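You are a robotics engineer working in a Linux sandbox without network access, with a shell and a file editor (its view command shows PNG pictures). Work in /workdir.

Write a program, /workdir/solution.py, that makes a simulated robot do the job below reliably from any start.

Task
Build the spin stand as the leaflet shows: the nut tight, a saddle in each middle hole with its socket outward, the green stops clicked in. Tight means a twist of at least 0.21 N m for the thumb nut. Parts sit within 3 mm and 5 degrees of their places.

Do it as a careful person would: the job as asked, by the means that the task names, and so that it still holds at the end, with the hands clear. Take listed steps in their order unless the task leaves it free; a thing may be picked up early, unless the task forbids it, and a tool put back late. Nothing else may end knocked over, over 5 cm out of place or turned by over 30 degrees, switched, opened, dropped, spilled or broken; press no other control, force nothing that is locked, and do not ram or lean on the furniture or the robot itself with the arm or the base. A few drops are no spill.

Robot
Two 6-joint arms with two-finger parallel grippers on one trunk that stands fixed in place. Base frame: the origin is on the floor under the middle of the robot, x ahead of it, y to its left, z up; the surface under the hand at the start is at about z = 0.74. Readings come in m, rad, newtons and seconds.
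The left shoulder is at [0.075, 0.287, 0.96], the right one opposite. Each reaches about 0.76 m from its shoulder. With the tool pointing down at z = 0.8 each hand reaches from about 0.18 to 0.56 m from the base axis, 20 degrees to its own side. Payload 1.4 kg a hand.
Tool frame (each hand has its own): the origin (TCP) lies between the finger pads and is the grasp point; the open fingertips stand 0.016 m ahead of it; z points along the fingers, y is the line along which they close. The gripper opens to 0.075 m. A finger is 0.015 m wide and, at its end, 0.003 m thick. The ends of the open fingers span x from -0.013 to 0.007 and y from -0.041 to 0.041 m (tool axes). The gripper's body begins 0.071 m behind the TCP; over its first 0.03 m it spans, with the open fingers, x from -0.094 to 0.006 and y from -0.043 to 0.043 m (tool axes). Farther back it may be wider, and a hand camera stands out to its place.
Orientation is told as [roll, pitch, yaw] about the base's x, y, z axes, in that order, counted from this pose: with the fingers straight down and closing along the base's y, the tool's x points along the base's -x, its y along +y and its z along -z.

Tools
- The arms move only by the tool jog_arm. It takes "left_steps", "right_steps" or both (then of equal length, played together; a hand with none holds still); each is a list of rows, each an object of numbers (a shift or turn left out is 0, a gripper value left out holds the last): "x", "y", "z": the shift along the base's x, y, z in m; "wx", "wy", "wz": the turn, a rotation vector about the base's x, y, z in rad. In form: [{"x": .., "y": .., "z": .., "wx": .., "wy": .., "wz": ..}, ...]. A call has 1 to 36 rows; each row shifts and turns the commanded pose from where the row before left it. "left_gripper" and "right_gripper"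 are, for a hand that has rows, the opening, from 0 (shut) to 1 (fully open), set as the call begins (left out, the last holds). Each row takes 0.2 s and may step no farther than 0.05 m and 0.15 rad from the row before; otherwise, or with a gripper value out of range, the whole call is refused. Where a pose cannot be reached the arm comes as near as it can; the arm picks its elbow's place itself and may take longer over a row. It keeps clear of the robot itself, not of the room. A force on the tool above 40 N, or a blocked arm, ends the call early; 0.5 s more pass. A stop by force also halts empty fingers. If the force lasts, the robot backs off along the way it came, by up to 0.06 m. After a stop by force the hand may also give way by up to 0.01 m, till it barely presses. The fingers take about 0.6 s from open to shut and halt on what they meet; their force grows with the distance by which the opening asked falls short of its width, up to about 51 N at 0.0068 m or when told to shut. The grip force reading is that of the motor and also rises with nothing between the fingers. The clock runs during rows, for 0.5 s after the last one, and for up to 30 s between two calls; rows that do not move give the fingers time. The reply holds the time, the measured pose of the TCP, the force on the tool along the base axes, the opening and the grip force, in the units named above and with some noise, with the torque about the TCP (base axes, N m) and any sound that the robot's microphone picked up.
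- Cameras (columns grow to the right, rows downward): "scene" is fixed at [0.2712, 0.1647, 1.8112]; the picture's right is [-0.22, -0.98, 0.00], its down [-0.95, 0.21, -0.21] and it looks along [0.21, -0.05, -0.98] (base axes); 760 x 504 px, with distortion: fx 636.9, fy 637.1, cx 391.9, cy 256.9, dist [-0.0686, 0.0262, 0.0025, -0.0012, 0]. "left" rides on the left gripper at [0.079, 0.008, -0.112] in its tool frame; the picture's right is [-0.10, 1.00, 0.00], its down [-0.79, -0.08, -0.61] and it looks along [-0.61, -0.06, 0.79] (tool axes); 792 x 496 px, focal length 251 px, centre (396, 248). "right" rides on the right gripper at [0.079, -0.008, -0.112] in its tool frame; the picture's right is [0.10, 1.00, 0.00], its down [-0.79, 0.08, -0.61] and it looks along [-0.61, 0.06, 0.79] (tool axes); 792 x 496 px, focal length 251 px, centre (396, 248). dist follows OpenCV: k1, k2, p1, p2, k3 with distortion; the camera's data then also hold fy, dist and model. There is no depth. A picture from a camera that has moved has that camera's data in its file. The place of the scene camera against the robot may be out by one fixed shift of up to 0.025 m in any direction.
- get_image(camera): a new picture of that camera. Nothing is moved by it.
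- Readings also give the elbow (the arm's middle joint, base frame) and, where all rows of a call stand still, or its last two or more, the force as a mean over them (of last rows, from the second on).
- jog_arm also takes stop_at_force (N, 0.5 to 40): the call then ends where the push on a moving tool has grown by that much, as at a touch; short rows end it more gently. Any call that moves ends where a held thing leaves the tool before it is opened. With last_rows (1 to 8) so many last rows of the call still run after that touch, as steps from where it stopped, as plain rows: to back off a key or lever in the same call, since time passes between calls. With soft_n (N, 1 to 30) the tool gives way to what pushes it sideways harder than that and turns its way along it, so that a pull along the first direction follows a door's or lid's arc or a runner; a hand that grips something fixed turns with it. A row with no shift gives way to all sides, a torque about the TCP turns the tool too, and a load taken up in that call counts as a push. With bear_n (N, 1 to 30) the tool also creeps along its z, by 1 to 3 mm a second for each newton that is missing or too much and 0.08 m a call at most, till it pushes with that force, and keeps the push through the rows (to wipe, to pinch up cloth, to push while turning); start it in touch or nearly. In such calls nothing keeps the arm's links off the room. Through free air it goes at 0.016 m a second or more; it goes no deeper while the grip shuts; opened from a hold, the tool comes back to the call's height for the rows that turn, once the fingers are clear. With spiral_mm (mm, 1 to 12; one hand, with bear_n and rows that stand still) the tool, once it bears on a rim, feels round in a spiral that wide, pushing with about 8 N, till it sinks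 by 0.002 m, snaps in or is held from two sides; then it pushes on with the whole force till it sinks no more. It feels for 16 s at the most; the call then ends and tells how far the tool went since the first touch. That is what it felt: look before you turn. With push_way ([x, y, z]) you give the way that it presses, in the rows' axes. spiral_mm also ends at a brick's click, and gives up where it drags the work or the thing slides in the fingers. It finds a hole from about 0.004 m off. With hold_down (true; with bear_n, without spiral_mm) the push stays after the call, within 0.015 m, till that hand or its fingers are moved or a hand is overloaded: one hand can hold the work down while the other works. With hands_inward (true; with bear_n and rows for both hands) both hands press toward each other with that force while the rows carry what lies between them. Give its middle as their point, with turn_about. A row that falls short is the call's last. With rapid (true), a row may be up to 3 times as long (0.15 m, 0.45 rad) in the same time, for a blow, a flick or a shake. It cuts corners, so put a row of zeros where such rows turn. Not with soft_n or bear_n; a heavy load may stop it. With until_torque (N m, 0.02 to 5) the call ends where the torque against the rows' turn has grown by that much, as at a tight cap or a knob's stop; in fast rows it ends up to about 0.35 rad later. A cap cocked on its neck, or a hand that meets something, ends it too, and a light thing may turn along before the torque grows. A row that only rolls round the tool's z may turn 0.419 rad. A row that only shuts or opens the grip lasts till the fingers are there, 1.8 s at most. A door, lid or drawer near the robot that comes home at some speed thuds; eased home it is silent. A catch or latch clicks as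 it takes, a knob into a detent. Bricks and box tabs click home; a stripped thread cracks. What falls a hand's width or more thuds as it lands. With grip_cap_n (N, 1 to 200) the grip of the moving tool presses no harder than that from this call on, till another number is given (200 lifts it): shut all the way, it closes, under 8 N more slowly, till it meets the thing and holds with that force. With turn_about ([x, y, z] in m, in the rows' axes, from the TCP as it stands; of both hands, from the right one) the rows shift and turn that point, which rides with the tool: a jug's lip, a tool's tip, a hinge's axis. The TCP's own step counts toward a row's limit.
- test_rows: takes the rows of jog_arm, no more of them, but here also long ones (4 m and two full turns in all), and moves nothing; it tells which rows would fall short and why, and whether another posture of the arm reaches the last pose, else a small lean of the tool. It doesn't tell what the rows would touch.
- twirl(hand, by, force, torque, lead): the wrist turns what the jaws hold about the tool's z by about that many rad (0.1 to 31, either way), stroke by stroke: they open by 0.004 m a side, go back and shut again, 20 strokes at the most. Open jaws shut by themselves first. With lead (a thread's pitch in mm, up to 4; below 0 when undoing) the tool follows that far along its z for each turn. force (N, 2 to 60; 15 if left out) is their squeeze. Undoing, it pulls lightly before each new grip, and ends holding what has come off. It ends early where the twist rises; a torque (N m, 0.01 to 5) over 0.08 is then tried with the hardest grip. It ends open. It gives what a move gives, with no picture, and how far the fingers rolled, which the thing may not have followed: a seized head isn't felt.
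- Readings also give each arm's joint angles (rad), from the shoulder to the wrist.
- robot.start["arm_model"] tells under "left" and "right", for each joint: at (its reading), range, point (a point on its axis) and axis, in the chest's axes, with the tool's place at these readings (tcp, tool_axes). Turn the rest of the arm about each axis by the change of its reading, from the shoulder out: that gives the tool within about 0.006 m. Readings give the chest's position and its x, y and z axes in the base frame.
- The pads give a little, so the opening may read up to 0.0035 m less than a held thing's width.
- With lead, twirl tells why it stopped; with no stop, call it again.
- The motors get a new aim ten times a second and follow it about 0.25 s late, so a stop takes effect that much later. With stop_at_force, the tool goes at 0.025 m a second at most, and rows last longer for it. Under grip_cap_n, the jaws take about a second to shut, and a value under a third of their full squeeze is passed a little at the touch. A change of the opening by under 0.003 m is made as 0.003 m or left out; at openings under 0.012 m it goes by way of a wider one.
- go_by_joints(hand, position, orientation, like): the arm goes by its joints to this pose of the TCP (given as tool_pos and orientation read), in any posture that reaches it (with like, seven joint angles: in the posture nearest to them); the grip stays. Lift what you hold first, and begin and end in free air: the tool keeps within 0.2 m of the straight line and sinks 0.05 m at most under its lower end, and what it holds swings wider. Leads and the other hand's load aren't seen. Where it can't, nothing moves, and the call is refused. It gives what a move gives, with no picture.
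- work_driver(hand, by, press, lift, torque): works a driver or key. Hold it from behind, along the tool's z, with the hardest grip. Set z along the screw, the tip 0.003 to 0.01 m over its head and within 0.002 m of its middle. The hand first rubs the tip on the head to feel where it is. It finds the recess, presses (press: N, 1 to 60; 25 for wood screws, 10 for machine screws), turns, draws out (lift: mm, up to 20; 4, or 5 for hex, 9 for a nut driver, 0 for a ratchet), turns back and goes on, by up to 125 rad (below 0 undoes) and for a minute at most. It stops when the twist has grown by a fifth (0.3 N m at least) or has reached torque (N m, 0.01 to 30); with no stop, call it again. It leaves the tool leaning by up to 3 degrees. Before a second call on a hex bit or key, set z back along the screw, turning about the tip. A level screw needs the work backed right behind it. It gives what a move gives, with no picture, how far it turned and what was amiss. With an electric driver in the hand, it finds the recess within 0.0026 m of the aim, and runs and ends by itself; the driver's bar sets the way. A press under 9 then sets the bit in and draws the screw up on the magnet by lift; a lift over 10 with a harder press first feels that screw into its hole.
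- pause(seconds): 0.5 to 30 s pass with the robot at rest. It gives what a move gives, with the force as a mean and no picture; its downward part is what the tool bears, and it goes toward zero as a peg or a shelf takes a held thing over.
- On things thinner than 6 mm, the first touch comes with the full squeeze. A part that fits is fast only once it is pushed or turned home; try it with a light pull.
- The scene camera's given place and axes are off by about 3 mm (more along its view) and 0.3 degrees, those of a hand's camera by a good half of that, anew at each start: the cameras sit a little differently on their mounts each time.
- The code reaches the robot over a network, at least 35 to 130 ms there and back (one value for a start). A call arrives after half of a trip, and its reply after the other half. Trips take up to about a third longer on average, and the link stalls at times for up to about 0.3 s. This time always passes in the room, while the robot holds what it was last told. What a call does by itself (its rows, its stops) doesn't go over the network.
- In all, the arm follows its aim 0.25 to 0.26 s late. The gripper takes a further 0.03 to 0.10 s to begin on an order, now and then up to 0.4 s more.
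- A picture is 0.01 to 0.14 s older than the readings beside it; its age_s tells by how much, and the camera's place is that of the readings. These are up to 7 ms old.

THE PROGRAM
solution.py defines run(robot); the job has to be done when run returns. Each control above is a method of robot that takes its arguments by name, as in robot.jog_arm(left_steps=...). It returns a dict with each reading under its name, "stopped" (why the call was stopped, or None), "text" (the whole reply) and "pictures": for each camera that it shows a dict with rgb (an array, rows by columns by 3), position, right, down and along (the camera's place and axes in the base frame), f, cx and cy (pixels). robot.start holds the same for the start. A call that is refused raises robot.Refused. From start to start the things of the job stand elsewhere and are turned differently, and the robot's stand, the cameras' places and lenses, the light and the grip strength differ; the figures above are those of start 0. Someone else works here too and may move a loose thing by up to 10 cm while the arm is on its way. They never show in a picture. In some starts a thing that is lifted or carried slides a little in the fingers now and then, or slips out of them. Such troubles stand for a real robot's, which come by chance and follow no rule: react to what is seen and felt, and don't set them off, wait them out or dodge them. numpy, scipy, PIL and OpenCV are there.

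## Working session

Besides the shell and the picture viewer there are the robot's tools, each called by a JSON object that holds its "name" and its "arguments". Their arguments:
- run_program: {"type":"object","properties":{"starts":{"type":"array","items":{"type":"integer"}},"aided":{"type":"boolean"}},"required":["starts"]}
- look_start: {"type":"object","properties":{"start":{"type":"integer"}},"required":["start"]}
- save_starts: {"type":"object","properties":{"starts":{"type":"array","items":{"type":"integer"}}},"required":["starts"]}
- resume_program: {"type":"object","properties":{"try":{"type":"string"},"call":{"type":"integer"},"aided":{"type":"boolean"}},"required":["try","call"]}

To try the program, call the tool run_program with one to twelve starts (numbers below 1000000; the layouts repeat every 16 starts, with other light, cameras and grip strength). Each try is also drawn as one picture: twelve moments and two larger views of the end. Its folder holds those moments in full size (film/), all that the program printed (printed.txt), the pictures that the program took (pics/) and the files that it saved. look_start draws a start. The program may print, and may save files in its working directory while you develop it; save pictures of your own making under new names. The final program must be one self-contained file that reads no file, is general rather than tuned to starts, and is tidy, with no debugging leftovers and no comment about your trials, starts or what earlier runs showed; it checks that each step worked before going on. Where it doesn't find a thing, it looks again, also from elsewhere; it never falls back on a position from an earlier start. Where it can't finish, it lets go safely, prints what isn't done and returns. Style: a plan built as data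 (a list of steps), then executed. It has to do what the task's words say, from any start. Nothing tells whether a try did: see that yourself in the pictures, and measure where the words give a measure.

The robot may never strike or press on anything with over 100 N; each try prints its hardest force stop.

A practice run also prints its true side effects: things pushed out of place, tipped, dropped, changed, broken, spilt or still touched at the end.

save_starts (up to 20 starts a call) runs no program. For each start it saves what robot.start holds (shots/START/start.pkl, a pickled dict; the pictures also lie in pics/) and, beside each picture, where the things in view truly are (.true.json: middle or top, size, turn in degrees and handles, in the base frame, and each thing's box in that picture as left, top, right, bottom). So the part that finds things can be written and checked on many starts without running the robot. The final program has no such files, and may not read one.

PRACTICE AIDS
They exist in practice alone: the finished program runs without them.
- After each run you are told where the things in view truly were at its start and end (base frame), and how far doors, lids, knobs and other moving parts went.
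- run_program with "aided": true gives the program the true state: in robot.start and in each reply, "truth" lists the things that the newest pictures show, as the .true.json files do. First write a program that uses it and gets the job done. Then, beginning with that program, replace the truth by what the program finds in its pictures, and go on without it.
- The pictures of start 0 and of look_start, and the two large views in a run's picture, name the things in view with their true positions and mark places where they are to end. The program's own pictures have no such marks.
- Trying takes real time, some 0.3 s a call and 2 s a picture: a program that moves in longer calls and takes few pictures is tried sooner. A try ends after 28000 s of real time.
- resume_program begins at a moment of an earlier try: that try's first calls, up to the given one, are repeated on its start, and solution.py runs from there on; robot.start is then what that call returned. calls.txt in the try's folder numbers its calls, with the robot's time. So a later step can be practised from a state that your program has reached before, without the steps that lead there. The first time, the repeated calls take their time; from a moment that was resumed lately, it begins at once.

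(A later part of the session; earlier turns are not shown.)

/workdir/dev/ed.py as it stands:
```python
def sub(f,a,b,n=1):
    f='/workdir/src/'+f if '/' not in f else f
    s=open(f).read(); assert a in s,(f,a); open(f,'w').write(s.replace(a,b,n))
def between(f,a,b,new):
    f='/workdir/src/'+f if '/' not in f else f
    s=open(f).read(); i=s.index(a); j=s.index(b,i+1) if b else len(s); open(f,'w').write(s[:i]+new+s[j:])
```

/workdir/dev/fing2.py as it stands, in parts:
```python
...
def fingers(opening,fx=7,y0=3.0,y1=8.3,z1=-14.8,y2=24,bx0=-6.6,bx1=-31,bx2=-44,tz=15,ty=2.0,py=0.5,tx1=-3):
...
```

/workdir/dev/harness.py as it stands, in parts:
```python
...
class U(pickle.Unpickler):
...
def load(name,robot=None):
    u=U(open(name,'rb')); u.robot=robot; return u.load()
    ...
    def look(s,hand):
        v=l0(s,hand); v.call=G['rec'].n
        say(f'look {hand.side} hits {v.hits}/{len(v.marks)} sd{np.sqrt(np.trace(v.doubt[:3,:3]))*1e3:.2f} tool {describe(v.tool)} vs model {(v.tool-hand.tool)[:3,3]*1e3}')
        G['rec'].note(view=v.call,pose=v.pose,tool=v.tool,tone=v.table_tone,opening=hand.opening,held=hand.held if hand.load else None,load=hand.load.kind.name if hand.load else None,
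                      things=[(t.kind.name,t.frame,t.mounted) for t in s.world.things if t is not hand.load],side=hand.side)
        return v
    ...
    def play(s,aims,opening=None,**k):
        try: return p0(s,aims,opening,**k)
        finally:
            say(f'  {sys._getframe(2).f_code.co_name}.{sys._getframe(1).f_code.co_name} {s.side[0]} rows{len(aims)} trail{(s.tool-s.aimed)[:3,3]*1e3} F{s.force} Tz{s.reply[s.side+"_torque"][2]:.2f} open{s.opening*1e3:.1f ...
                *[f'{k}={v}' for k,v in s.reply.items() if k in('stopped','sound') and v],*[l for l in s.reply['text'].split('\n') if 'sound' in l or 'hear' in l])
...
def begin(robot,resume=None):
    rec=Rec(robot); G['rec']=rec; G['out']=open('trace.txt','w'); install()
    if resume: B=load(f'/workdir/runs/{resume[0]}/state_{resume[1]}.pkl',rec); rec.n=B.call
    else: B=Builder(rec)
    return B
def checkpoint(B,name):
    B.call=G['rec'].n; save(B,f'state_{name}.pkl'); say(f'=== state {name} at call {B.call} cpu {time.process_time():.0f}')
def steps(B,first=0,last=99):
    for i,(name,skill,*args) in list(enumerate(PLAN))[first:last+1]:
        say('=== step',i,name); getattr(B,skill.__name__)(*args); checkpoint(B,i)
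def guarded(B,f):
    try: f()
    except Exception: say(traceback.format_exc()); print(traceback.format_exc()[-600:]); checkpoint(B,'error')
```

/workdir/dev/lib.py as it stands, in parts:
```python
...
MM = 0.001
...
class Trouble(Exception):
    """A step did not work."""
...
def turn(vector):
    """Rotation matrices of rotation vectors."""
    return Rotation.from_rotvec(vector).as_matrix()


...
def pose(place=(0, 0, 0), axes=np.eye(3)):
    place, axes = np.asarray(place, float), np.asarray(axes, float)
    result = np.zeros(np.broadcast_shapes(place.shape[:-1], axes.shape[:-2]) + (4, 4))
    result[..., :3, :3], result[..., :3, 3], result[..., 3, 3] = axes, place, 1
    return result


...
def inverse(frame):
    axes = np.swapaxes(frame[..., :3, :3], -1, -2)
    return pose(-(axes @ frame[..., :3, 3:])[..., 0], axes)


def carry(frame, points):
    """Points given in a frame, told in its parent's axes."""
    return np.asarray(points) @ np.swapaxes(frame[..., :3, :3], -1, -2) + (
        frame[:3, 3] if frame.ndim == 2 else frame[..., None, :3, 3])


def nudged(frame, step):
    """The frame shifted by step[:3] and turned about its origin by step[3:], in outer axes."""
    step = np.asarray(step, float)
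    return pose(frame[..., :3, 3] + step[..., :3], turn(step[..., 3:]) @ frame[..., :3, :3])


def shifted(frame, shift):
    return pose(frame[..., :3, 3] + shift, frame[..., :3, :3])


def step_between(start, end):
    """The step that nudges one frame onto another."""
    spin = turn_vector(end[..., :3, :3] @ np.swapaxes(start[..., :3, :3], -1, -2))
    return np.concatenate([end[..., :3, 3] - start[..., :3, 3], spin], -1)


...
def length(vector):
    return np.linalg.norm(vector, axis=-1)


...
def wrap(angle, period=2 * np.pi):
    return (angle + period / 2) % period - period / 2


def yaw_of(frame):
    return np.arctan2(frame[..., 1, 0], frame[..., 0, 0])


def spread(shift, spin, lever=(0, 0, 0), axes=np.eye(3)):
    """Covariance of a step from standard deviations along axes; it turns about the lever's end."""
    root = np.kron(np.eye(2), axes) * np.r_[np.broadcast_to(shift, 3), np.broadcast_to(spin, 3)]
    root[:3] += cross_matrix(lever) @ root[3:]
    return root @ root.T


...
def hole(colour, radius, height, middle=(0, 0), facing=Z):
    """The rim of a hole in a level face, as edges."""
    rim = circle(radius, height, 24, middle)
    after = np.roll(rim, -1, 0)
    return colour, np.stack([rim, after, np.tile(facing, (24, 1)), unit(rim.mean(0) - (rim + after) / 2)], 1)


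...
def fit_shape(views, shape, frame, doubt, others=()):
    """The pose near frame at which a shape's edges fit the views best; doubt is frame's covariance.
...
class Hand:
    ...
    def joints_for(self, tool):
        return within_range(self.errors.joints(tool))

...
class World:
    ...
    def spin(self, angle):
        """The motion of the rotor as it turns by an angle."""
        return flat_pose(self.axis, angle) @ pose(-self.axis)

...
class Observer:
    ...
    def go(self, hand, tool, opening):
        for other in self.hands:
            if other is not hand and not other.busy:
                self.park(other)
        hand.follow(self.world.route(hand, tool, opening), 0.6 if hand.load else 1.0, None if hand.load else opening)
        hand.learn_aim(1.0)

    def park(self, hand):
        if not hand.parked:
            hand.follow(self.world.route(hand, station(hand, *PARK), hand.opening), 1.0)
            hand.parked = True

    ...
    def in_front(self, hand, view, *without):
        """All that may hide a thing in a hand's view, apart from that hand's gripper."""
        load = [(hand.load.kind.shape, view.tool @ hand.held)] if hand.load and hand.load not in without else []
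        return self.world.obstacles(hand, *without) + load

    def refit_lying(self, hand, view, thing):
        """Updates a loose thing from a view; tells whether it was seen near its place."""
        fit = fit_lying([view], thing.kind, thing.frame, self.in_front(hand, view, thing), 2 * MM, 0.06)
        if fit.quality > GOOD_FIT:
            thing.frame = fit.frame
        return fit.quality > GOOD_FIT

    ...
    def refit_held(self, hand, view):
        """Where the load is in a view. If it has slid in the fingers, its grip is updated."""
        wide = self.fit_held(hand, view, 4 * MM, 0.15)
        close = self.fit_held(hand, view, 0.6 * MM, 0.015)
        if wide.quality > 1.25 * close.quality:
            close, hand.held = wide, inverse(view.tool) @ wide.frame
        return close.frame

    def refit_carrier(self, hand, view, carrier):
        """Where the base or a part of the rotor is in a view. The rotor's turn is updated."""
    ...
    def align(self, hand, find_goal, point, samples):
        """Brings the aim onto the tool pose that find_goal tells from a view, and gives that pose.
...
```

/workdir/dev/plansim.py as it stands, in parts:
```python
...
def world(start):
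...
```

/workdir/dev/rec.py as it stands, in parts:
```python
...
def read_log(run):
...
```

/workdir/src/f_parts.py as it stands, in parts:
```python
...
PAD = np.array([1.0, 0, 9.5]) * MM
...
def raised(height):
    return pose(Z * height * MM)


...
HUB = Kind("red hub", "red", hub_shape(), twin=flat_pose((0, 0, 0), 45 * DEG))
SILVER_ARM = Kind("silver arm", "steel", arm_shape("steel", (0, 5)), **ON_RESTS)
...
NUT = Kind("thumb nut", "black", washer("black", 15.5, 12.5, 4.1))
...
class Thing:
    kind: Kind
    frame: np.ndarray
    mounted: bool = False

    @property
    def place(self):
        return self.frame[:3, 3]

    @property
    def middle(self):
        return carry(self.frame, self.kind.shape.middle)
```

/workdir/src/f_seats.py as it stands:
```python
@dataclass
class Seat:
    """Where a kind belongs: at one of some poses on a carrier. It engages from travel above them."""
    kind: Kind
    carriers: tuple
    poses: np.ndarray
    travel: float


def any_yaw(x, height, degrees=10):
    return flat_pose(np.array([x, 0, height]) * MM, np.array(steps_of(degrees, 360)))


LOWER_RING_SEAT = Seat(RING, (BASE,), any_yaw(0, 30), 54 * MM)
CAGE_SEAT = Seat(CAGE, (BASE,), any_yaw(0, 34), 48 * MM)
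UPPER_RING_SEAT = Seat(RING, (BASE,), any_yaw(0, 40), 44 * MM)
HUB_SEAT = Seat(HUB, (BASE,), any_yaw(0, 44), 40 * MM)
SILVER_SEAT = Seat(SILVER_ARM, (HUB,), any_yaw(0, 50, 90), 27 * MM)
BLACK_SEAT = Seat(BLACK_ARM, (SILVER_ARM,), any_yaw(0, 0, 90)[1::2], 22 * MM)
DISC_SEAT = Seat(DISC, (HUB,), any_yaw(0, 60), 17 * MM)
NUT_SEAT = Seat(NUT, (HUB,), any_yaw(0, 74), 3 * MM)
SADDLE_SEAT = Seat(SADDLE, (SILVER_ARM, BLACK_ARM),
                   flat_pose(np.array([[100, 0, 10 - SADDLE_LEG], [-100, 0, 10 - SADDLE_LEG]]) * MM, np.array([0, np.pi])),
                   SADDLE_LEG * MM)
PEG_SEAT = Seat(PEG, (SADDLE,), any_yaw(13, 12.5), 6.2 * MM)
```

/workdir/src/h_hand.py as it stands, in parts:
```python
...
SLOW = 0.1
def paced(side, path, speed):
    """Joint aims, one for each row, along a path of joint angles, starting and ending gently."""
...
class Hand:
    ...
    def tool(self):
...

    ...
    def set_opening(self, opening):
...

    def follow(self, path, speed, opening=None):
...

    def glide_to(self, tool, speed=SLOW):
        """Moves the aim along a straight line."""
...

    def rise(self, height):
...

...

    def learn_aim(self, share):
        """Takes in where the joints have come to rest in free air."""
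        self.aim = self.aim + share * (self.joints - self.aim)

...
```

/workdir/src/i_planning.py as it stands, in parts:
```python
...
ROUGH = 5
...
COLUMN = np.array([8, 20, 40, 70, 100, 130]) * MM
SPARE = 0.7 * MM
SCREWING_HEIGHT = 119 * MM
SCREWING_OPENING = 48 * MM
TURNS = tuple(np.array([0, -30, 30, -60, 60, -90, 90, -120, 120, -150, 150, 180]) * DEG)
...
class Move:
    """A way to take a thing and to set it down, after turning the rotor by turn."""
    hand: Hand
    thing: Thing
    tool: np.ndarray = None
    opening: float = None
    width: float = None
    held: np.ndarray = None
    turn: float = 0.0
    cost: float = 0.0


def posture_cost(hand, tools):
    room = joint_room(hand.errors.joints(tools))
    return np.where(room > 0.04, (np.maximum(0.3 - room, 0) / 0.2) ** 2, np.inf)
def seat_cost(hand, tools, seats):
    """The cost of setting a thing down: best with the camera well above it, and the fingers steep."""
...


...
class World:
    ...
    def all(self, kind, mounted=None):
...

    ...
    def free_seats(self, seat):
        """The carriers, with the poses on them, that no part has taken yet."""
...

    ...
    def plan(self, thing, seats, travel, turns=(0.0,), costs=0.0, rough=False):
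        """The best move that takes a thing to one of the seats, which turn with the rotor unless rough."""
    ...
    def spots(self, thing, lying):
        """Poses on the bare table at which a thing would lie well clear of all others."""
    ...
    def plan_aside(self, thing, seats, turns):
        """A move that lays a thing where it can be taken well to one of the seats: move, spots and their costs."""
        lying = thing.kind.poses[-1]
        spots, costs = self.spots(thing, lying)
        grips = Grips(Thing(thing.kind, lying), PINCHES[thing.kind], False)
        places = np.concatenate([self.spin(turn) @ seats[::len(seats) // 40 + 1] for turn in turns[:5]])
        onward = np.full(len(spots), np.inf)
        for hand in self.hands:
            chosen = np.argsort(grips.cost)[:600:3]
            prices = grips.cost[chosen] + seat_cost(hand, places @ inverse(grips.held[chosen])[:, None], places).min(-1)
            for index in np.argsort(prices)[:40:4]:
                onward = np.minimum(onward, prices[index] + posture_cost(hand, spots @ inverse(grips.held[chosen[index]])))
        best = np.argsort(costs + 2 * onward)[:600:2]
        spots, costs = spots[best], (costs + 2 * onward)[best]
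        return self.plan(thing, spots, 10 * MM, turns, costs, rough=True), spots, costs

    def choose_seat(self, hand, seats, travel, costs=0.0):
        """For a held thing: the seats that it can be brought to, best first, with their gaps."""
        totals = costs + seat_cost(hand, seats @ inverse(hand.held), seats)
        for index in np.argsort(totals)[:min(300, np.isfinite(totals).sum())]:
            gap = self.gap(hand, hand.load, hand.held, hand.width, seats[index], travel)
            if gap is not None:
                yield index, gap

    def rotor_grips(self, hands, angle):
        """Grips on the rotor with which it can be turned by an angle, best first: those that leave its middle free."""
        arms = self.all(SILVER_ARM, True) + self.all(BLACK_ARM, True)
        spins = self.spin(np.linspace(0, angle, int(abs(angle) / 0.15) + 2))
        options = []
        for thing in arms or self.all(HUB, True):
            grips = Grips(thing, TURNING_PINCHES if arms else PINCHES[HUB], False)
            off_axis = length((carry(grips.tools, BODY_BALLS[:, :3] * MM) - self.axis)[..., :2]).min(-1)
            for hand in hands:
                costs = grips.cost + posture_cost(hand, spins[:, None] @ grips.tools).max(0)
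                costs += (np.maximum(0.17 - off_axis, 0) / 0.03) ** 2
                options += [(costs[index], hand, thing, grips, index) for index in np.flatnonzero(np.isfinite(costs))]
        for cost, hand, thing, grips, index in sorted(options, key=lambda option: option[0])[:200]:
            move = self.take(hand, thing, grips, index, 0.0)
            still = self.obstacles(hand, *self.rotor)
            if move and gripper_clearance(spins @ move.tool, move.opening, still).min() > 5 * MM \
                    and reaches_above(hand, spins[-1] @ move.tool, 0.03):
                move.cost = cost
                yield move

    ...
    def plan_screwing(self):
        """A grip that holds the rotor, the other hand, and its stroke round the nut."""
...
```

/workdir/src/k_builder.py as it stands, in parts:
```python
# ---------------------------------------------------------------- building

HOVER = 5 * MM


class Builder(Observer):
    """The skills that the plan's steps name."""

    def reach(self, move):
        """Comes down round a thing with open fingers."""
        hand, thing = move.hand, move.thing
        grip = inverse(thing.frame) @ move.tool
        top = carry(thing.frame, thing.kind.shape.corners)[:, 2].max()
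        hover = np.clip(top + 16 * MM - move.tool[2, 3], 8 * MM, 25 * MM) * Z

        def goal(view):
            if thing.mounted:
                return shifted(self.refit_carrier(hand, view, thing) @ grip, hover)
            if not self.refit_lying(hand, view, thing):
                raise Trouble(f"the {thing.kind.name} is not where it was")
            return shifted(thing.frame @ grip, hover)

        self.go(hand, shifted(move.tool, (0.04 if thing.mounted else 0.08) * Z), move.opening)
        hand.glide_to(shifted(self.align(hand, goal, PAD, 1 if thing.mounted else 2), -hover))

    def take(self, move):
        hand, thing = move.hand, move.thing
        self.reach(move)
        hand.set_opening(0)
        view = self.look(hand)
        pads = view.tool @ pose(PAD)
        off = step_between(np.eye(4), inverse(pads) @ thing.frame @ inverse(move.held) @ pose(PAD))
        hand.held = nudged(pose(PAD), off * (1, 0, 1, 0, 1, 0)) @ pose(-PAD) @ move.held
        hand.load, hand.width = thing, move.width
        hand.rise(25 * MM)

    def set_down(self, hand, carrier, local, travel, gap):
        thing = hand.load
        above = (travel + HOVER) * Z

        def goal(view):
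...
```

{"name": "resume_program", "arguments": {"try": "015_start11", "call": 331}}

```text
start 11: the program ran to its end; ended at 710 s after 28 calls; force stops 0; side effects: cs nut is still touched; picture: runs/016_start11/film.png
truly, at the start (base frame, m): bearing ring middle [0.483, -0.165, 0.76], turned -90.0 degrees; ball cage middle [0.553, -0.165, 0.761], turned -90.0 degrees; bearing ring middle [0.483, -0.235, 0.76], turned -90.0 degrees; red hub middle [0.432, 0.327, 0.778], turned 113.0 degrees; silver arm middle [0.622, 0.156, 0.757], turned 95.0 degrees; black arm middle [0.628, -0.208, 0.757], turned -90.0 degrees; clamp disc middle [0.553, -0.235, 0.76], turned -90.0 degrees; yellow saddle middle [0.33, 0.071, 0.749], turned -88.0 degrees; yellow saddle middle [0.438, 0.232, 0.749], turned -50.0 degrees; yellow saddle middle [0.484, 0.108, 0.749], turned 61.0 degrees; yellow saddle middle [0.518, 0.242, 0.749], turned 13.0 degrees; thumb nut middle [0.423, 0.097, 0.746], turned -69.0 degrees; green stop peg middle [0.395, -0.221, 0.748], turned -10.0 degrees; green stop peg middle [0.399, -0.149, 0.748], turned -77.0 degrees; green stop peg middle [0.569, -0.095, 0.748], turned 105.0 degrees; green stop peg middle [0.485, -0.409, 0.748], turned 57.0 degrees
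truly, at the end (base frame, m): bearing ring middle [0.458, -0.039, 0.782], turned -69.0 degrees; ball cage middle [0.458, -0.04, 0.777], turned 64.0 degrees; bearing ring middle [0.458, -0.04, 0.772], turned -65.0 degrees; red hub middle [0.458, -0.04, 0.822], turned -25.0 degrees; silver arm middle [0.458, -0.039, 0.839], turned 64.0 degrees; black arm middle [0.458, -0.04, 0.839], turned 157.0 degrees; clamp disc middle [0.458, -0.04, 0.846], turned -99.0 degrees; yellow saddle middle [0.33, 0.071, 0.749], turned -88.0 degrees; yellow saddle middle [0.438, 0.232, 0.749], turned -50.0 degrees; yellow saddle middle [0.484, 0.108, 0.749], turned 61.0 degrees; yellow saddle middle [0.518, 0.242, 0.749], turned 13.0 degrees; thumb nut middle [0.458, -0.04, 0.854], turned -75.0 degrees; green stop peg middle [0.395, -0.221, 0.748], turned -10.0 degrees; green stop peg middle [0.399, -0.149, 0.748], turned -77.0 degrees; green stop peg middle [0.569, -0.095, 0.748], turned 105.0 degrees; green stop peg middle [0.485, -0.409, 0.748], turned 57.0 degrees
time: 709.4
left_tool_pos: [0.5165, 0.0784, 0.8514]
left_orientation: [0.095, -0.721, -2.061]
left_force: [-0.4, 0.3, -0.3]
left_torque: [-0.01, -0.03, -0.03]
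left_opening: 0.0252
left_grasp_force: 0.0
left_joint angles: [0.298, 1.072, 0.0, 0.77, 1.344, 0.846, -1.745]
left_elbow: [0.301, 0.2261, 1.0862]
right_tool_pos: [0.4568, -0.0456, 0.8661]
right_orientation: [0.042, -0.305, 1.914]
right_force: [-5.5, -3.5, -0.4]
right_torque: [0.04, -0.04, -0.1]
right_opening: 0.0304
right_grasp_force: 58.0
right_joint angles: [0.552, 0.878, 0.0, 1.0, 1.243, 1.264, -1.368]
right_elbow: [0.25, -0.1829, 1.1289]
right joints allow a turn about the tool's z of: [3.491, -0.524]
chest position: [-0.0001, -0.0, 0.9598]
chest axes: [[1.0, 0.0, 0.0], [0.0, 1.0, 0.0], [0.0, 0.0, 1.0]]
stopped in row 9 (right hand): the torque grew by the amount asked; the commanded pose is now the measured one
time: 710.2
left_tool_pos: [0.5165, 0.0783, 0.8514]
left_orientation: [0.096, -0.721, -2.063]
left_force: [-0.7, 0.4, -0.2]
left_mean force: [-0.75, 0.31, -0.07]
left_torque: [0.01, 0.0, 0.02]
left_opening: 0.0252
left_grasp_force: 0.1
left_joint angles: [0.298, 1.072, 0.0, 0.77, 1.344, 0.846, -1.745]
left_elbow: [0.301, 0.2261, 1.0862]
right_tool_pos: [0.4568, -0.0456, 0.8661]
right_orientation: [0.042, -0.306, 1.918]
right_force: [-5.6, -2.0, -1.4]
right_mean force: [-5.45, -2.81, -1.61]
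right_torque: [0.02, -0.02, -0.06]
right_opening: 0.0304
right_grasp_force: 58.1
right_joint angles: [0.552, 0.878, 0.0, 1.0, 1.243, 1.264, -1.37]
right_elbow: [0.25, -0.1829, 1.1289]
right joints allow a turn about the tool's z of: [3.491, -0.524]
chest position: [-0.0001, -0.0, 0.9598]
chest axes: [[1.0, 0.0, 0.0], [0.0, 1.0, 0.0], [0.0, 0.0, 1.0]]
```

```bash
cd /workdir; grep -v "fit refit" runs/016_start11/trace.txt | cut -c1-230 | tail -14; grep -v "^left\|chest\|elbow" runs/016_start11/printed.txt
```

```text
 349   guarded.f r rows36 trail[ 1.8  0.8 -2.1] F[-6.0 -5.8  1.4] Tz0.15 open30.4
 350   guarded.f r rows24 trail[ 4.9  2.7 -2.7] F[-8.3 -4.3 -0.9] Tz-0.03 open48.4
 351   f.set_opening r rows1 trail[ 1.0 -1.4 -2.2] F[3.7 1.9 4.5] Tz-0.04 open31.6
 352   guarded.f r rows36 trail[ 0.4  0.9 -2.5] F[-7.3 -5.8  1.3] Tz0.26 open30.4
 353   guarded.f r rows24 trail[ 4.0  4.6 -1.5] F[-8.1 -3.5  0.7] Tz-0.01 open48.0
 354   f.set_opening r rows1 trail[ 0.4  0.3 -1.4] F[-1.1 -0.5  2.9] Tz-0.03 open30.4
 355   guarded.f r rows36 trail[ 2.3  1.2 -2.4] F[-2.3 -3.4  3.3] Tz0.19 open30.4
 356   guarded.f r rows24 trail[ 3.1  2.5 -2.5] F[-9.0 -5.0 -0.4] Tz-0.05 open48.4
 357   f.set_opening r rows1 trail[ 1.5 -0.6 -1.6] F[-6.8 -3.5  1.4] Tz-0.02 open30.4
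 358   guarded.f r rows36 trail[0.0 0.0 0.0] F[-5.5 -3.5 -0.4] Tz-0.10 open30.4 stopped=stopped in row 9 (right hand): the torque grew by the amount asked; the commanded pose is now the measured one
 358 [466.3 -44.9 126.0] y114 l18 r-0
 359   f.set_opening r rows1 trail[-0.0  0.0  0.0] F[-5.5 -2.8 -1.6] Tz-0.06 open30.4
 359 [466.3 -44.9 126.0] y114 l18 r-0
 359 === state tight at call 359 cpu 1
time: 709.4
right_tool_pos: [0.4568, -0.0456, 0.8661]
right_orientation: [0.042, -0.305, 1.914]
right_force: [-5.5, -3.5, -0.4]
right_torque: [0.04, -0.04, -0.1]
right_opening: 0.0304
right_grasp_force: 58.0
right_joint angles: [0.552, 0.878, 0.0, 1.0, 1.243, 1.264, -1.368]
right joints allow a turn about the tool's z of: [3.491, -0.524]
stopped in row 9 (right hand): the torque grew by the amount asked; the commanded pose is now the measured one
time: 710.2
right_tool_pos: [0.4568, -0.0456, 0.8661]
right_orientation: [0.042, -0.306, 1.918]
right_force: [-5.6, -2.0, -1.4]
right_mean force: [-5.45, -2.81, -1.61]
right_torque: [0.02, -0.02, -0.06]
right_opening: 0.0304
right_grasp_force: 58.1
right_joint angles: [0.552, 0.878, 0.0, 1.0, 1.243, 1.264, -1.37]
right joints allow a turn about the tool's z of: [3.491, -0.524]
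```

```bash
cd /workdir; cat > solution.py <<'E'
import sys; sys.path.insert(0,'/workdir/dev')
from harness import *
def run(robot):
    B=begin(robot,('016_start11','tight'))
    def f():
        hand=B.hands[1]; holder=B.hands[0]; T0=hand.aimed; y0=yaw_of(hand.tool)
        for a in [0.03,0.06,0.09,0.12,0.15,0.18,0.22,0.26,0.3,0.26,0.2,0.1,0.0,0.1,0.2,0.3,0.4,0.5,0.6,0.7,0.8]:
            J=hand.joints_for(B.world.spin(-a)@T0); hand.play([J,J,J])
            r=hand.reply
            print(f"{a:.2f} turned {-wrap(yaw_of(hand.tool)-y0):.3f} T{np.array(r['right_torque'])*100} F{hand.force} holderF{np.array(r['left_force'])} {np.array(r['left_tool_pos'])*1e3}",[k for k in r if 'sound' in k or 'hear' in k],r.get('sound'),[l for l in r['text'].split('\n') if 'crack' in l or 'mean' in l and 'torque' in l])
    guarded(B,f)
E
```

```text
(no output)
```

{"name": "resume_program", "arguments": {"try": "016_start11", "call": 359}}

```text
start 11: the program ran to its end; ended at 735 s after 21 calls; force stops 0; side effects: cs arm0 is still touched; cs disc is still touched; cs nut is still touched; picture: runs/017_start11/film.png
truly, at the start (base frame, m): bearing ring middle [0.483, -0.165, 0.76], turned -90.0 degrees; ball cage middle [0.553, -0.165, 0.761], turned -90.0 degrees; bearing ring middle [0.483, -0.235, 0.76], turned -90.0 degrees; red hub middle [0.432, 0.327, 0.778], turned 113.0 degrees; silver arm middle [0.622, 0.156, 0.757], turned 95.0 degrees; black arm middle [0.628, -0.208, 0.757], turned -90.0 degrees; clamp disc middle [0.553, -0.235, 0.76], turned -90.0 degrees; yellow saddle middle [0.33, 0.071, 0.749], turned -88.0 degrees; yellow saddle middle [0.438, 0.232, 0.749], turned -50.0 degrees; yellow saddle middle [0.484, 0.108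, 0.749], turned 61.0 degrees; yellow saddle middle [0.518, 0.242, 0.749], turned 13.0 degrees; thumb nut middle [0.423, 0.097, 0.746], turned -69.0 degrees; green stop peg middle [0.395, -0.221, 0.748], turned -10.0 degrees; green stop peg middle [0.399, -0.149, 0.748], turned -77.0 degrees; green stop peg middle [0.569, -0.095, 0.748], turned 105.0 degrees; green stop peg middle [0.485, -0.409, 0.748], turned 57.0 degrees
truly, at the end (base frame, m): bearing ring middle [0.458, -0.04, 0.782], turned -79.0 degrees; ball cage middle [0.458, -0.04, 0.777], turned 59.0 degrees; bearing ring middle [0.458, -0.04, 0.772], turned -68.0 degrees; red hub middle [0.458, -0.04, 0.822], turned -34.0 degrees; silver arm middle [0.458, -0.039, 0.839], turned 55.0 degrees; black arm middle [0.458, -0.04, 0.839], turned 148.0 degrees; clamp disc middle [0.457, -0.04, 0.846], turned -108.0 degrees; yellow saddle middle [0.33, 0.071, 0.749], turned -88.0 degrees; yellow saddle middle [0.438, 0.232, 0.749], turned -50.0 degrees; yellow saddle middle [0.484, 0.108, 0.749], turned 61.0 degrees; yellow saddle middle [0.518, 0.242, 0.749], turned 13.0 degrees; thumb nut middle [0.457, -0.04, 0.854], turned -104.0 degrees; green stop peg middle [0.395, -0.221, 0.748], turned -10.0 degrees; green stop peg middle [0.399, -0.149, 0.748], turned -77.0 degrees; green stop peg middle [0.569, -0.095, 0.748], turned 105.0 degrees; green stop peg middle [0.485, -0.409, 0.748], turned 57.0 degrees
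0.03 turned 0.005 T[ 2.0 -2.0  7.0] F[5.7 2.9 2.8] holderF[-0.2  0.8  0.3] [516.5  78.3 851.5] [] None []
0.06 turned 0.021 T[ 1.0 -3.0 18.0] F[6.8 3.4 3.6] holderF[ 0.3 -0.1  0.0] [517.8  77.8 851.6] [] None []
0.09 turned 0.040 T[-8.0 -3.0 34.0] F[6.4 2.7 4.2] holderF[-1.6 -0.9 -0.3] [519.4  77.0 851.8] [] None []
0.12 turned 0.064 T[-13.0   8.0  35.0] F[-3.0 -2.7 -1.1] holderF[ 0.3 -0.5 -0.1] [521.4  76.2 851.6] [] None []
0.15 turned 0.092 T[ 9.0 -4.0 41.0] F[-6.3 -3.9 -2.8] holderF[-0.5 -0.4 -0.2] [522.2  76.0 852.0] [] None []
0.18 turned 0.118 T[-2.0  1.0 40.0] F[6.8 3.3 3.4] holderF[ 0.6 -1.0 -0.3] [522.7  75.5 852.2] [] None []
0.22 turned 0.156 T[-3.0 -9.0 46.0] F[6.2 2.8 3.2] holderF[ 1.1 -0.8 -0.6] [523.7  75.1 852.2] [] None []
0.26 turned 0.193 T[-2.0 -1.0 52.0] F[6.7 3.3 3.5] holderF[ 1.3 -1.2 -0.7] [524.6  74.3 852.7] [] None []
0.30 turned 0.226 T[-1.0 -3.0 57.0] F[6.3 2.4 3.2] holderF[ 0.9 -1.4 -1.1] [525.3  74.0 852.6] [] None []
0.26 turned 0.227 T[ 9.0 -7.0 23.0] F[-7.5 -4.5 -3.0] holderF[ 0.7 -1.5 -0.9] [525.2  74.1 852.6] [] None []
0.20 turned 0.189 T[ 0.0 -4.0  8.0] F[-8.2 -4.4 -2.6] holderF[ 1.0  0.2 -0.6] [520.8  75.5 852.4] [] None []
0.10 turned 0.110 T[  2.0  -3.0 -13.0] F[-8.0 -3.9 -2.8] holderF[ 0.2 -0.6  0.5] [514.6  77.4 852.3] [] None []
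0.00 turned 0.026 T[  0.0  -4.0 -34.0] F[-8.2 -3.8 -2.9] holderF[-1.3  0.2  0.5] [508.7  79.6 852.3] [] None []
0.10 turned 0.075 T[-2.0  0.0 11.0] F[6.4 3.3 3.6] holderF[ 0.8 -0.2  0.8] [513.8  78.2 852.1] [] None []
0.20 turned 0.147 T[-8.0 -1.0 30.0] F[6.8 3.1 3.2] holderF[ 0.6 -1.6 -0.9] [519.0  76.6 852.1] [] None []
0.30 turned 0.224 T[-7.0  0.0 57.0] F[5.6 2.4 2.9] holderF[ 0.8 -1.3 -1.3] [525.1  73.7 852.7] [] None []
0.40 turned 0.318 T[-5.0  2.0 67.0] F[5.9 2.6 3.1] holderF[ 0.7 -2.4 -1.0] [527.5  72.4 852.9] [] None []
0.50 turned 0.406 T[-3.0 -1.0 79.0] F[-1.0 -1.7 -0.0] holderF[ 0.1 -2.9 -1.2] [529.8  70.8 853.5] [] None []
0.60 turned 0.495 T[-8.0 -3.0 89.0] F[5.9 2.7 3.4] holderF[ 2.0 -2.8 -0.8] [532.2  69.3 853.9] [] None []
0.70 turned 0.601 T[ 2.0 -3.0 80.0] F[6.4 2.5 3.1] holderF[ 1.5 -1.2 -1.6] [532.6  69.1 854.1] [] None []
0.80 turned 0.720 T[ 2.0  6.0 57.0] F[6.6 3.2 3.2] holderF[ 1.7 -1.5 -0.6] [532.1  69.4 854.1] [] None []
```

```bash
cd /workdir; python3 - <<'E'
import sys; sys.path.insert(0,'dev')
from rec import *
for e in read_log('017_start11')[-3:]:
    print([l for l in e[3]['text'].split('\n') if not l.startswith(('left','right','chest'))])
from ed import *
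sub('f_seats.py','any_yaw(0, 74), 3 * MM)','any_yaw(0, 71.5), 5.5 * MM)')
sub('i_planning.py','SCREWING_HEIGHT = 119 * MM','SCREWING_HEIGHT = 120.5 * MM')
sub('i_planning.py','''    cost: float = 0.0


def posture_cost''','''    cost: float = 0.0
    spots: tuple = None


def posture_cost''')
sub('i_planning.py','''"""A way to take a thing and to set it down, after turning the rotor by turn."""''',
'''"""A way to take a thing and to set it down, after turning the rotor by turn.

    spots are poses on the table with their costs, if the thing is only to be laid elsewhere.
    """''')
sub('i_planning.py','''"""A move that lays a thing where it can be taken well to one of the seats: move, spots and their costs."""''','''"""A move that lays a thing where it can be taken well to one of the seats."""''')
sub('i_planning.py','''        return self.plan(thing, spots, 10 * MM, turns, costs, rough=True), spots, costs
''','''        move = self.plan(thing, spots, 10 * MM, turns, costs, rough=True)
        move.spots = spots, costs
        return move

    def next_move(self, seat):
        """The best move toward filling a seat: straight there, or else by way of a better spot."""
        seats = np.array([carrier.frame @ local for carrier, local in self.free_seats(seat)])
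        turns = (0.0,) if seat.kind.round and not self.all(SILVER_ARM, True) else TURNS
        things = self.all(seat.kind, False)
        best = min((self.plan(thing, seats, seat.travel, turns) for thing in things), key=lambda move: move.cost)
        for thing in things:
            if best.cost > DIRECT + thing.detours:
                aside = self.plan_aside(thing, seats, turns)
                if aside.hand and (best.hand is None or aside.cost < best.cost + ROUGH):
                    return aside
        if best.hand is None:
            raise Trouble(f"no way to bring the {seat.kind.name} to its place")
        return best
''')
sub('i_planning.py',"SPARE = 0.7 * MM\n","SPARE = 0.7 * MM\nDIRECT = 6.0\n")
sub('f_parts.py',"    mounted: bool = False\n","    mounted: bool = False\n    detours: float = 0.0\n")
sub('h_hand.py','''    def learn_aim(self''','''    def feel_down(self):
        """Lets a held thing that bears on a rim find its hole, and pushes it on lightly."""
        self.play([self.aim] * 2, bear_n=4, spiral_mm=5, push_way=[0, 0, -1])
        self.aim = self.joints

    def learn_aim(self''')
open('src/k_builder.py','w').write('''# ---------------------------------------------------------------- building

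HOVER = 5 * MM
TIGHT = 0.45


class Builder(Observer):
    """The skills that the plan's steps name."""

    def reach(self, move):
        """Comes down round a thing with open fingers."""
        hand, thing = move.hand, move.thing
        grip = inverse(thing.frame) @ move.tool
        top = carry(thing.frame, thing.kind.shape.corners)[:, 2].max()
        hover = np.clip(top + 16 * MM - move.tool[2, 3], 8 * MM, 25 * MM) * Z

        def goal(view):
            if thing.mounted:
                return shifted(self.refit_carrier(hand, view, thing) @ grip, hover)
            if not self.refit_lying(hand, view, thing):
                raise Trouble(f"the {thing.kind.name} is not where it was")
            return shifted(thing.frame @ grip, hover)

        self.go(hand, shifted(move.tool, (0.04 if thing.mounted else 0.08) * Z), move.opening)
        hand.glide_to(shifted(self.align(hand, goal, PAD, 1 if thing.mounted else 2), -hover))

    def take(self, move):
        hand, thing = move.hand, move.thing
        self.reach(move)
        hand.set_opening(0)
        if abs(hand.opening + 1.5 * MM - move.width) > 4 * MM:
            hand.set_opening(move.opening)
            raise Trouble(f"the fingers missed the {thing.kind.name}")
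        view = self.look(hand)
        pads = view.tool @ pose(PAD)
        off = step_between(np.eye(4), inverse(pads) @ thing.frame @ inverse(move.held) @ pose(PAD))
        hand.held = nudged(pose(PAD), off * (1, 0, 1, 0, 1, 0)) @ pose(-PAD) @ move.held
        hand.load, hand.width = thing, move.width
        hand.rise(25 * MM)

    def let_go(self, hand):
        hand.set_opening(hand.width + 7 * MM)
        hand.load = None
        hand.rise(25 * MM)

    def lower(self, hand, over, depth):
        """Lowers a held thing from over its hole by a depth. If it bears on a rim, it feels for the hole."""
        for part in [part for part in np.array([5, 9, 20, 35]) * MM if part < depth - 2 * MM] + [depth]:
            hand.glide_to(shifted(over, -(HOVER + part) * Z), SLOW / 2 if part < 10 * MM else SLOW)
            if (hand.tool - hand.aimed)[2, 3] > 3.8 * MM:
                hand.feel_down()
                return

    def set_down(self, hand, carrier, local, travel, gap):
        """Brings a held thing into its seat, and keeps hold of it."""
        above = (travel + HOVER) * Z

        def goal(view):
            held = inverse(view.tool) @ self.refit_held(hand, view)
            return shifted(self.refit_carrier(hand, view, carrier) @ local, above) @ inverse(held)

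        self.go(hand, shifted(carrier.frame @ local, above + 10 * MM * Z) @ inverse(hand.held), hand.opening)
        for _ in range(3):
            over = self.align(hand, goal, hand.held[:3, 3], 3)
            self.lower(hand, over, travel - gap + 1 * MM)
            if self.height_over(hand, carrier, local) < min(gap + 3.5 * MM, travel - 2.5 * MM):
                return
            hand.glide_to(shifted(over, 5 * MM * Z))
        raise Trouble(f"the {hand.load.kind.name} doesn't go into its place")

    def height_over(self, hand, carrier, local):
        view = self.look(hand)
        return (self.refit_held(hand, view) - self.refit_carrier(hand, view, carrier) @ local)[2, 3]

    def lay_aside(self, move):
        """Lays a thing on a free spot of the table."""
        hand, thing, (spots, costs) = move.hand, move.thing, move.spots
        self.take(move)
        self.refit_held(hand, self.look(hand))
        index, gap = self.world.choose_seat(hand, spots, 10 * MM, costs)
        self.go(hand, shifted(spots[index], 30 * MM * Z) @ inverse(hand.held), hand.opening)
        over = self.align(hand, lambda view: shifted(spots[index], 10 * MM * Z) @ inverse(hand.held), PAD, 1)
        hand.glide_to(shifted(over, (gap - 11 * MM) * Z))
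        thing.frame, thing.detours = spots[index], thing.detours + 3
        self.let_go(hand)

    def turn_rotor(self, angle):
        move = next(self.world.rotor_grips(self.hands, angle), None)
        if move is None:
            raise Trouble("no grip to turn the rotor by")
        hand = move.hand
        self.reach(move)
        hand.set_opening(0 if move.thing.kind is HUB else move.width + 2 * MM)
        hand.follow(hand.joints_for(self.world.spin(np.linspace(0, angle, 30)) @ hand.aimed), 0.4)
        self.world.turn_rotor(angle)
        hand.set_opening(move.opening)
        hand.rise(25 * MM)
        self.refit_carrier(hand, self.look(hand), move.thing)

    def fetch(self, seat):
        """Gets a part for a seat into a hand, and gives that hand."""
        for _ in range(8):
            move = self.world.next_move(seat)
            if move.turn:
                self.turn_rotor(move.turn)
            elif move.spots:
                self.lay_aside(move)
            else:
                self.take(move)
                return move.hand
        raise Trouble(f"no good grip on the {seat.kind.name}")

    def mount(self, seat):
        hand = self.fetch(seat)
        thing, free = hand.load, self.world.free_seats(seat)
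        index, gap = self.world.choose_seat(hand, np.array([carrier.frame @ local for carrier, local in free]), seat.travel)
        carrier, local = free[index]
        self.set_down(hand, carrier, local, seat.travel, gap)
        thing.frame, thing.mounted = carrier.frame @ local, True
        self.let_go(hand)
        self.check_seated(hand, thing)

    def check_seated(self, hand, thing):
        view = self.look(hand)
        fit_shape([view], thing.kind.shape, thing.frame, spread((0.5 * MM, 0.5 * MM, 3 * MM), (0.03, 0.03, 0.0 if thing.kind.round else 0.1)),
                  self.in_front(hand, view, thing))

    def tighten(self):
        """Screws the nut down stroke by stroke, while the other hand keeps the rotor from turning."""
        hub, nut = self.world.all(HUB)[0], self.world.all(NUT)[0]
        holder, hand, arc = self.world.plan_screwing()
        self.reach(holder)
        holder.hand.set_opening(holder.width + 3 * MM)
        holder.hand.busy = True
        middle = arc[len(arc) // 2]
        self.go(hand, shifted(middle, 0.04 * Z), SCREWING_OPENING)
        over = self.align(hand, lambda view: shifted(middle, self.refit_carrier(hand, view, hub)[:3, 3] - hub.place + 0.02 * Z), PAD, 2)
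        hand.glide_to(shifted(over, -0.02 * Z))
        arc, seated = shifted(arc, (hand.aimed - middle)[:3, 3]), False
        for _ in range(6 * 90 * 2 // len(arc)):
            joints = hand.joints_for(arc)
            back = joints[length(joints - hand.aim).argmin()::-1]
            hand.play(np.vstack([hand.aim, paced(hand.side, [hand.aim, *back], 1.0)]), SCREWING_OPENING)
            sag = (hand.aimed - hand.tool)[2, 3]
            hand.set_opening(0)
            if not seated:
                seated = hand.play(paced(hand.side, joints, 0.6), until_torque=0.3)
            elif self.pull_tight(hand, joints):
                break
            else:
                seated = False
            hand.aim = hand.aim
        else:
            raise Trouble("the nut doesn't come tight")
        hand.set_opening(SCREWING_OPENING)
        hand.rise(30 * MM)
        nut.frame = hub.frame @ raised(64)
        self.check_seated(hand, nut)
        self.park(hand)
        holder.hand.busy = False
        holder.hand.set_opening(holder.opening)
        holder.hand.rise(25 * MM)
        self.refit_carrier(holder.hand, self.look(holder.hand), holder.thing)

    def pull_tight(self, hand, joints):
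        """Turns on in small steps till the twist, read at rest, is enough."""
        for aim in np.linspace(joints[0], joints[1], 1) if False else joints[1:]:
            hand.play([aim] * 2)
            if hand.twist > TIGHT:
                return True
        return False


PLAN = [
    ("look over the table", Builder.survey),
    ("the lower bearing ring", Builder.mount, LOWER_RING_SEAT),
    ("the ball cage", Builder.mount, CAGE_SEAT),
    ("the upper bearing ring", Builder.mount, UPPER_RING_SEAT),
    ("the hub", Builder.mount, HUB_SEAT),
    ("the silver arm", Builder.mount, SILVER_SEAT),
    ("the black arm", Builder.mount, BLACK_SEAT),
    ("the clamp disc", Builder.mount, DISC_SEAT),
    ("the thumb nut", Builder.mount, NUT_SEAT),
    ("tightening the thumb nut", Builder.tighten),
    *[(f"saddle {number}", Builder.mount, SADDLE_SEAT) for number in range(1, 5)],
    *[(f"green stop {number}", Builder.mount, PEG_SEAT) for number in range(1, 5)],
]
''')
between('i_planning.py','    def choose_seat(self','    def rotor_grips','''    def choose_seat(self, hand, seats, travel, costs=0.0):
        """For a held thing: the index of the best seat that it can be brought to, and the gap there."""
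        totals = costs + seat_cost(hand, seats @ inverse(hand.held), seats)
        for index in np.argsort(totals)[:min(300, np.isfinite(totals).sum())]:
            gap = self.gap(hand, hand.load, hand.held, hand.width, seats[index], travel)
            if gap is not None:
                return index, gap
        raise Trouble(f"the {hand.load.kind.name} can't be set down as it is held")

''')
sub('k_builder.py','''        for aim in np.linspace(joints[0], joints[1], 1) if False else joints[1:]:''','''        for aim in joints[1:]:''')
sub('k_builder.py','''            hand.aim = hand.aim
''','')
sub('k_builder.py','''        arc, seated = shifted(arc, (hand.aimed - middle)[:3, 3]), False
        for _ in range(6 * 90 * 2 // len(arc)):
            joints = hand.joints_for(arc)
''','''        arc, lift, seated = shifted(arc, (hand.aimed - middle)[:3, 3]), 0.0, False
        for _ in range(1000 // len(arc)):
            joints = hand.joints_for(shifted(arc, lift * Z))
''')
sub('k_builder.py','''            sag = (hand.aimed - hand.tool)[2, 3]
''','''            lift += 0.4 * (arc[0] - hand.tool)[2, 3]
''')
E
python3 build.py; cat > solution.py <<'E'
import sys; sys.path.insert(0,'/workdir/dev')
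from harness import *
def run(robot):
    B=begin(robot,('016_start11','tight'))
    def f():
        hand=B.hands[1]; holder=B.hands[0]
        hand.set_opening(SCREWING_OPENING); hand.rise(30*MM)
        nut=B.world.all(NUT)[0]; nut.frame=B.world.all(HUB)[0].frame@raised(64); B.check_seated(hand,nut)
        B.park(hand); holder.busy=False; holder.set_opening(0.034); holder.rise(25*MM)
        B.refit_carrier(holder,B.look(holder),B.world.all(SILVER_ARM)[0])
        checkpoint(B,9)
        steps(B,10,10)
    guarded(B,f)
E
```

```text
['time: 733.0']
['time: 734.2']
['time: 735.4']
```

{"name": "resume_program", "arguments": {"try": "016_start11", "call": 359}}

```text
start 11: the program ran to its end; ended at 735 s after 12 calls; force stops 0; side effects: none; picture: runs/018_start11/film.png
truly, at the start (base frame, m): bearing ring middle [0.483, -0.165, 0.76], turned -90.0 degrees; ball cage middle [0.553, -0.165, 0.761], turned -90.0 degrees; bearing ring middle [0.483, -0.235, 0.76], turned -90.0 degrees; red hub middle [0.432, 0.327, 0.778], turned 113.0 degrees; silver arm middle [0.622, 0.156, 0.757], turned 95.0 degrees; black arm middle [0.628, -0.208, 0.757], turned -90.0 degrees; clamp disc middle [0.553, -0.235, 0.76], turned -90.0 degrees; yellow saddle middle [0.33, 0.071, 0.749], turned -88.0 degrees; yellow saddle middle [0.438, 0.232, 0.749], turned -50.0 degrees; yellow saddle middle [0.484, 0.108, 0.749], turned 61.0 degrees; yellow saddle middle [0.518, 0.242, 0.749], turned 13.0 degrees; thumb nut middle [0.423, 0.097, 0.746], turned -69.0 degrees; green stop peg middle [0.395, -0.221, 0.748], turned -10.0 degrees; green stop peg middle [0.399, -0.149, 0.748], turned -77.0 degrees; green stop peg middle [0.569, -0.095, 0.748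], turned 105.0 degrees; green stop peg middle [0.485, -0.409, 0.748], turned 57.0 degrees
truly, at the end (base frame, m): red hub middle [0.458, -0.04, 0.822], turned -25.0 degrees; silver arm middle [0.458, -0.04, 0.839], turned 64.0 degrees; black arm middle [0.458, -0.04, 0.839], turned 157.0 degrees; clamp disc middle [0.457, -0.04, 0.846], turned -99.0 degrees; yellow saddle middle [0.33, 0.071, 0.749], turned -88.0 degrees; yellow saddle middle [0.438, 0.232, 0.749], turned -50.0 degrees; yellow saddle middle [0.484, 0.108, 0.749], turned 61.0 degrees; yellow saddle middle [0.518, 0.242, 0.749], turned 13.0 degrees; thumb nut middle [0.458, -0.04, 0.854], turned -75.0 degrees; green stop peg middle [0.395, -0.221, 0.748], turned -10.0 degrees; green stop peg middle [0.399, -0.149, 0.748], turned -77.0 degrees; green stop peg middle [0.569, -0.095, 0.748], turned 105.0 degrees; green stop peg middle [0.485, -0.409, 0.748], turned 57.0 degrees; round foot middle [0.458, -0.04, 0.782], turned -90.0 degrees
r/dev/lib.py", line 1747, in reach
    hand.glide_to(shifted(self.align(hand, goal, PAD, 1 if thing.mounted else 2), -hover))
                          ~~~~~~~~~~^^^^^^^^^^^^^^^^^^^^^^^^^^^^^^^^^^^^^^^^^^^^
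  File "/workdir/dev/harness.py", line 42, in g
    r=f(s,*a,**k)
  File "/workdir/dev/lib.py", line 1714, in align
    goal = hand.tool @ inverse(view.tool) @ find_goal(view)
                                            ~~~~~~~~~^^^^^^
  File "/workdir/dev/lib.py", line 1743, in goal
    raise Trouble(f"the {thing.kind.name} is not where it was")
lib.Trouble: the saddle is not where it was
```

```bash
cd /workdir; cut -c1-170 runs/018_start11/trace.txt | awk '/=== step 10/,0' | grep -v "look \|<genexpr>" | tail -60
```

```text
 366  fetch saddle
 366   plan saddle@[524 242   0] arr(4, 4, 4) 0.0095 .
 366    -> [left saddle@[524 242   0] [524.1 241.7  20.1] y14 l4 r0 open44 turn0 c1.3]
 366   plan saddle@[443 231   0] arr(4, 4, 4) 0.0095 .
 366    -> [left saddle@[443 231   0] [444.0 229.5  20.5] y-50 l-4 r0 open44 turn0 c1.2]
 366   plan saddle@[490 106   0] arr(4, 4, 4) 0.0095 .
 366    -> [left saddle@[490 106   0] [491.9 110.6  19.3] y62 l-24 r-0 open44 turn0 c1.9]
 366   plan saddle@[336  68   1] arr(4, 4, 4) 0.0095 .
 366    -> [right saddle@[336  68   1] [335.6  68.1  21.3] y92 l4 r-0 open44 turn0 c0.2]
 366   take [right saddle@[336  68   1] [335.6  68.1  21.3] y92 l4 r-0 open44 turn0 c0.2]
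 366    reach [right saddle@[336  68   1] [335.6  68.1  21.3] y92 l4 r-0 open44 turn0 c0.2]
 366     go right [335.6  68.1 101.3] y92 l4 r-0 0.0438
 367        park.follow l rows22 trail[ 4.4 -5.3  3.5] F[3.6 3.1 2.0] Tz0.00 open34.4
 368        go.follow r rows21 trail[-1.4 -2.3  4.1] F[-0.9  0.2  2.2] Tz-0.05 open43.2
 368     align right . [1.0 0.0 9.5] 2
 370        align.sink_to r rows13 trail[-0.2  3.6 -2.1] F[-0.8  0.3  2.0] Tz0.05 open43.2
 371      TROUBLE the saddle is not where it was
 371     TROUBLE the saddle is not where it was
 371    TROUBLE the saddle is not where it was
 371   TROUBLE the saddle is not where it was
 371  TROUBLE the saddle is not where it was
 371 Traceback (most recent call last):
  File "/workdir/dev/harness.py", line 90, in guarded
    try: f()
         ~^^
  File "solution.py", line 12, in f
    steps(B,10,10)
    ~~~~~^^^^^^^^^
  File "/workdir/dev/harness.py", line 88, in steps
    say('=== step',i,name); getattr(B,skill.__name__)(*args); checkpoint(B,i)
                            ~~~~~~~~~~~~~~~~~~~~~~~~~^^^^^^^
  File "/workdir/dev/harness.py", line 42, in g
    r=f(s,*a,**k)
  File "/workdir/dev/lib.py", line 1836, in mount
    hand = self.fetch(seat)
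  File "/workdir/dev/harness.py", line 42, in g
    r=f(s,*a,**k)
  File "/workdir/dev/lib.py", line 1831, in fetch
    self.take(move)
    ~~~~~~~~~^^^^^^
  File "/workdir/dev/harness.py", line 42, in g
    r=f(s,*a,**k)
  File "/workdir/dev/lib.py", line 1751, in take
    self.reach(move)
    ~~~~~~~~~~^^^^^^
  File "/workdir/dev/harness.py", line 42, in g
    r=f(s,*a,**k)
  File "/workdir/dev/lib.py", line 1747, in reach
    hand.glide_to(shifted(self.align(hand, goal, PAD, 1 if thing.mounted else 2), -hover))
                          ~~~~~~~~~~^^^^^^^^^^^^^^^^^^^^^^^^^^^^^^^^^^^^^^^^^^^^
  File "/workdir/dev/harness.py", line 42, in g
    r=f(s,*a,**k)
  File "/workdir/dev/lib.py", line 1714, in align
    goal = hand.tool @ inverse(view.tool) @ find_goal(view)
                                            ~~~~~~~~~^^^^^^
  File "/workdir/dev/lib.py", line 1743, in goal
    raise Trouble(f"the {thing.kind.name} is not where it was")
lib.Trouble: the saddle is not where it was

 371 === state error at call 371 cpu 2
```

```bash
cd /workdir; sed -i "s/print(traceback.format_exc()\[-600:\])/print(traceback.format_exc()[-200:])/; s/say(traceback.format_exc());/say(traceback.format_exc()[-700:] if not isinstance(sys.exc_info()[1],Trouble) else '');/" dev/harness.py; grep "^ 369\|^ 371 .*\(look\|fit\)\|^ 36[2-6].*\(look\|fit\)" runs/018_start11/trace.txt | cut -c1-170; cd dev; python3 ov.py 018_start11 369:0 369:1 371:0 371:1 -c 4 -s 330 -p 25
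```

```text
 362  look right hits 35/41 sd0.60 tool [466.9 -44.0 154.4] y114 l18 r0 vs model [-0.0 -0.1 -0.0]
 362    fit check_seated thumb nut q0.77 n104 d[0.1 0.1 1.2]mm [ 0.4 -1.0 -0.0]deg
 366 look left hits 15/16 sd0.64 tool [525.4  84.7 139.3] y-113 l45 r2 vs model [-0.3 -0.1  0.4]
 366   fit refit_carrier silver arm q0.70 n133 d[ 0.0 -0.0  0.2]mm [-0.1  0.0 -3.5]deg
 366   fit refit_carrier silver arm q0.70 n133 d[ 0.0 -0.0  0.2]mm [-0.1  0.0 -0.0]deg
 369      look right hits 33/36 sd0.65 tool [333.8  69.3 105.9] y92 l4 r-0 vs model [-0.4  0.3  0.2]
 369        fit <genexpr> saddle q0.96 n44 d[0.0 0.4 0.0]mm [ 0.0 -0.0  0.5]deg
 369        fit <genexpr> saddle q0.79 n56 d[0.0 0.3 0.0]mm [ 0.0 -0.0  0.5]deg
 371      look right hits 21/21 sd0.58 tool [335.4  73.3  35.8] y93 l5 r0 vs model [-0.4  0.2 -0.1]
 371        fit <genexpr> saddle q0.02 n5 d[-0.0 -0.1 -0.0]mm [-0.0 -0.0  0.1]deg
 371        fit <genexpr> saddle q0.01 n5 d[-0.0 -0.1 -0.0]mm [-0.0  0.0  0.0]deg
```

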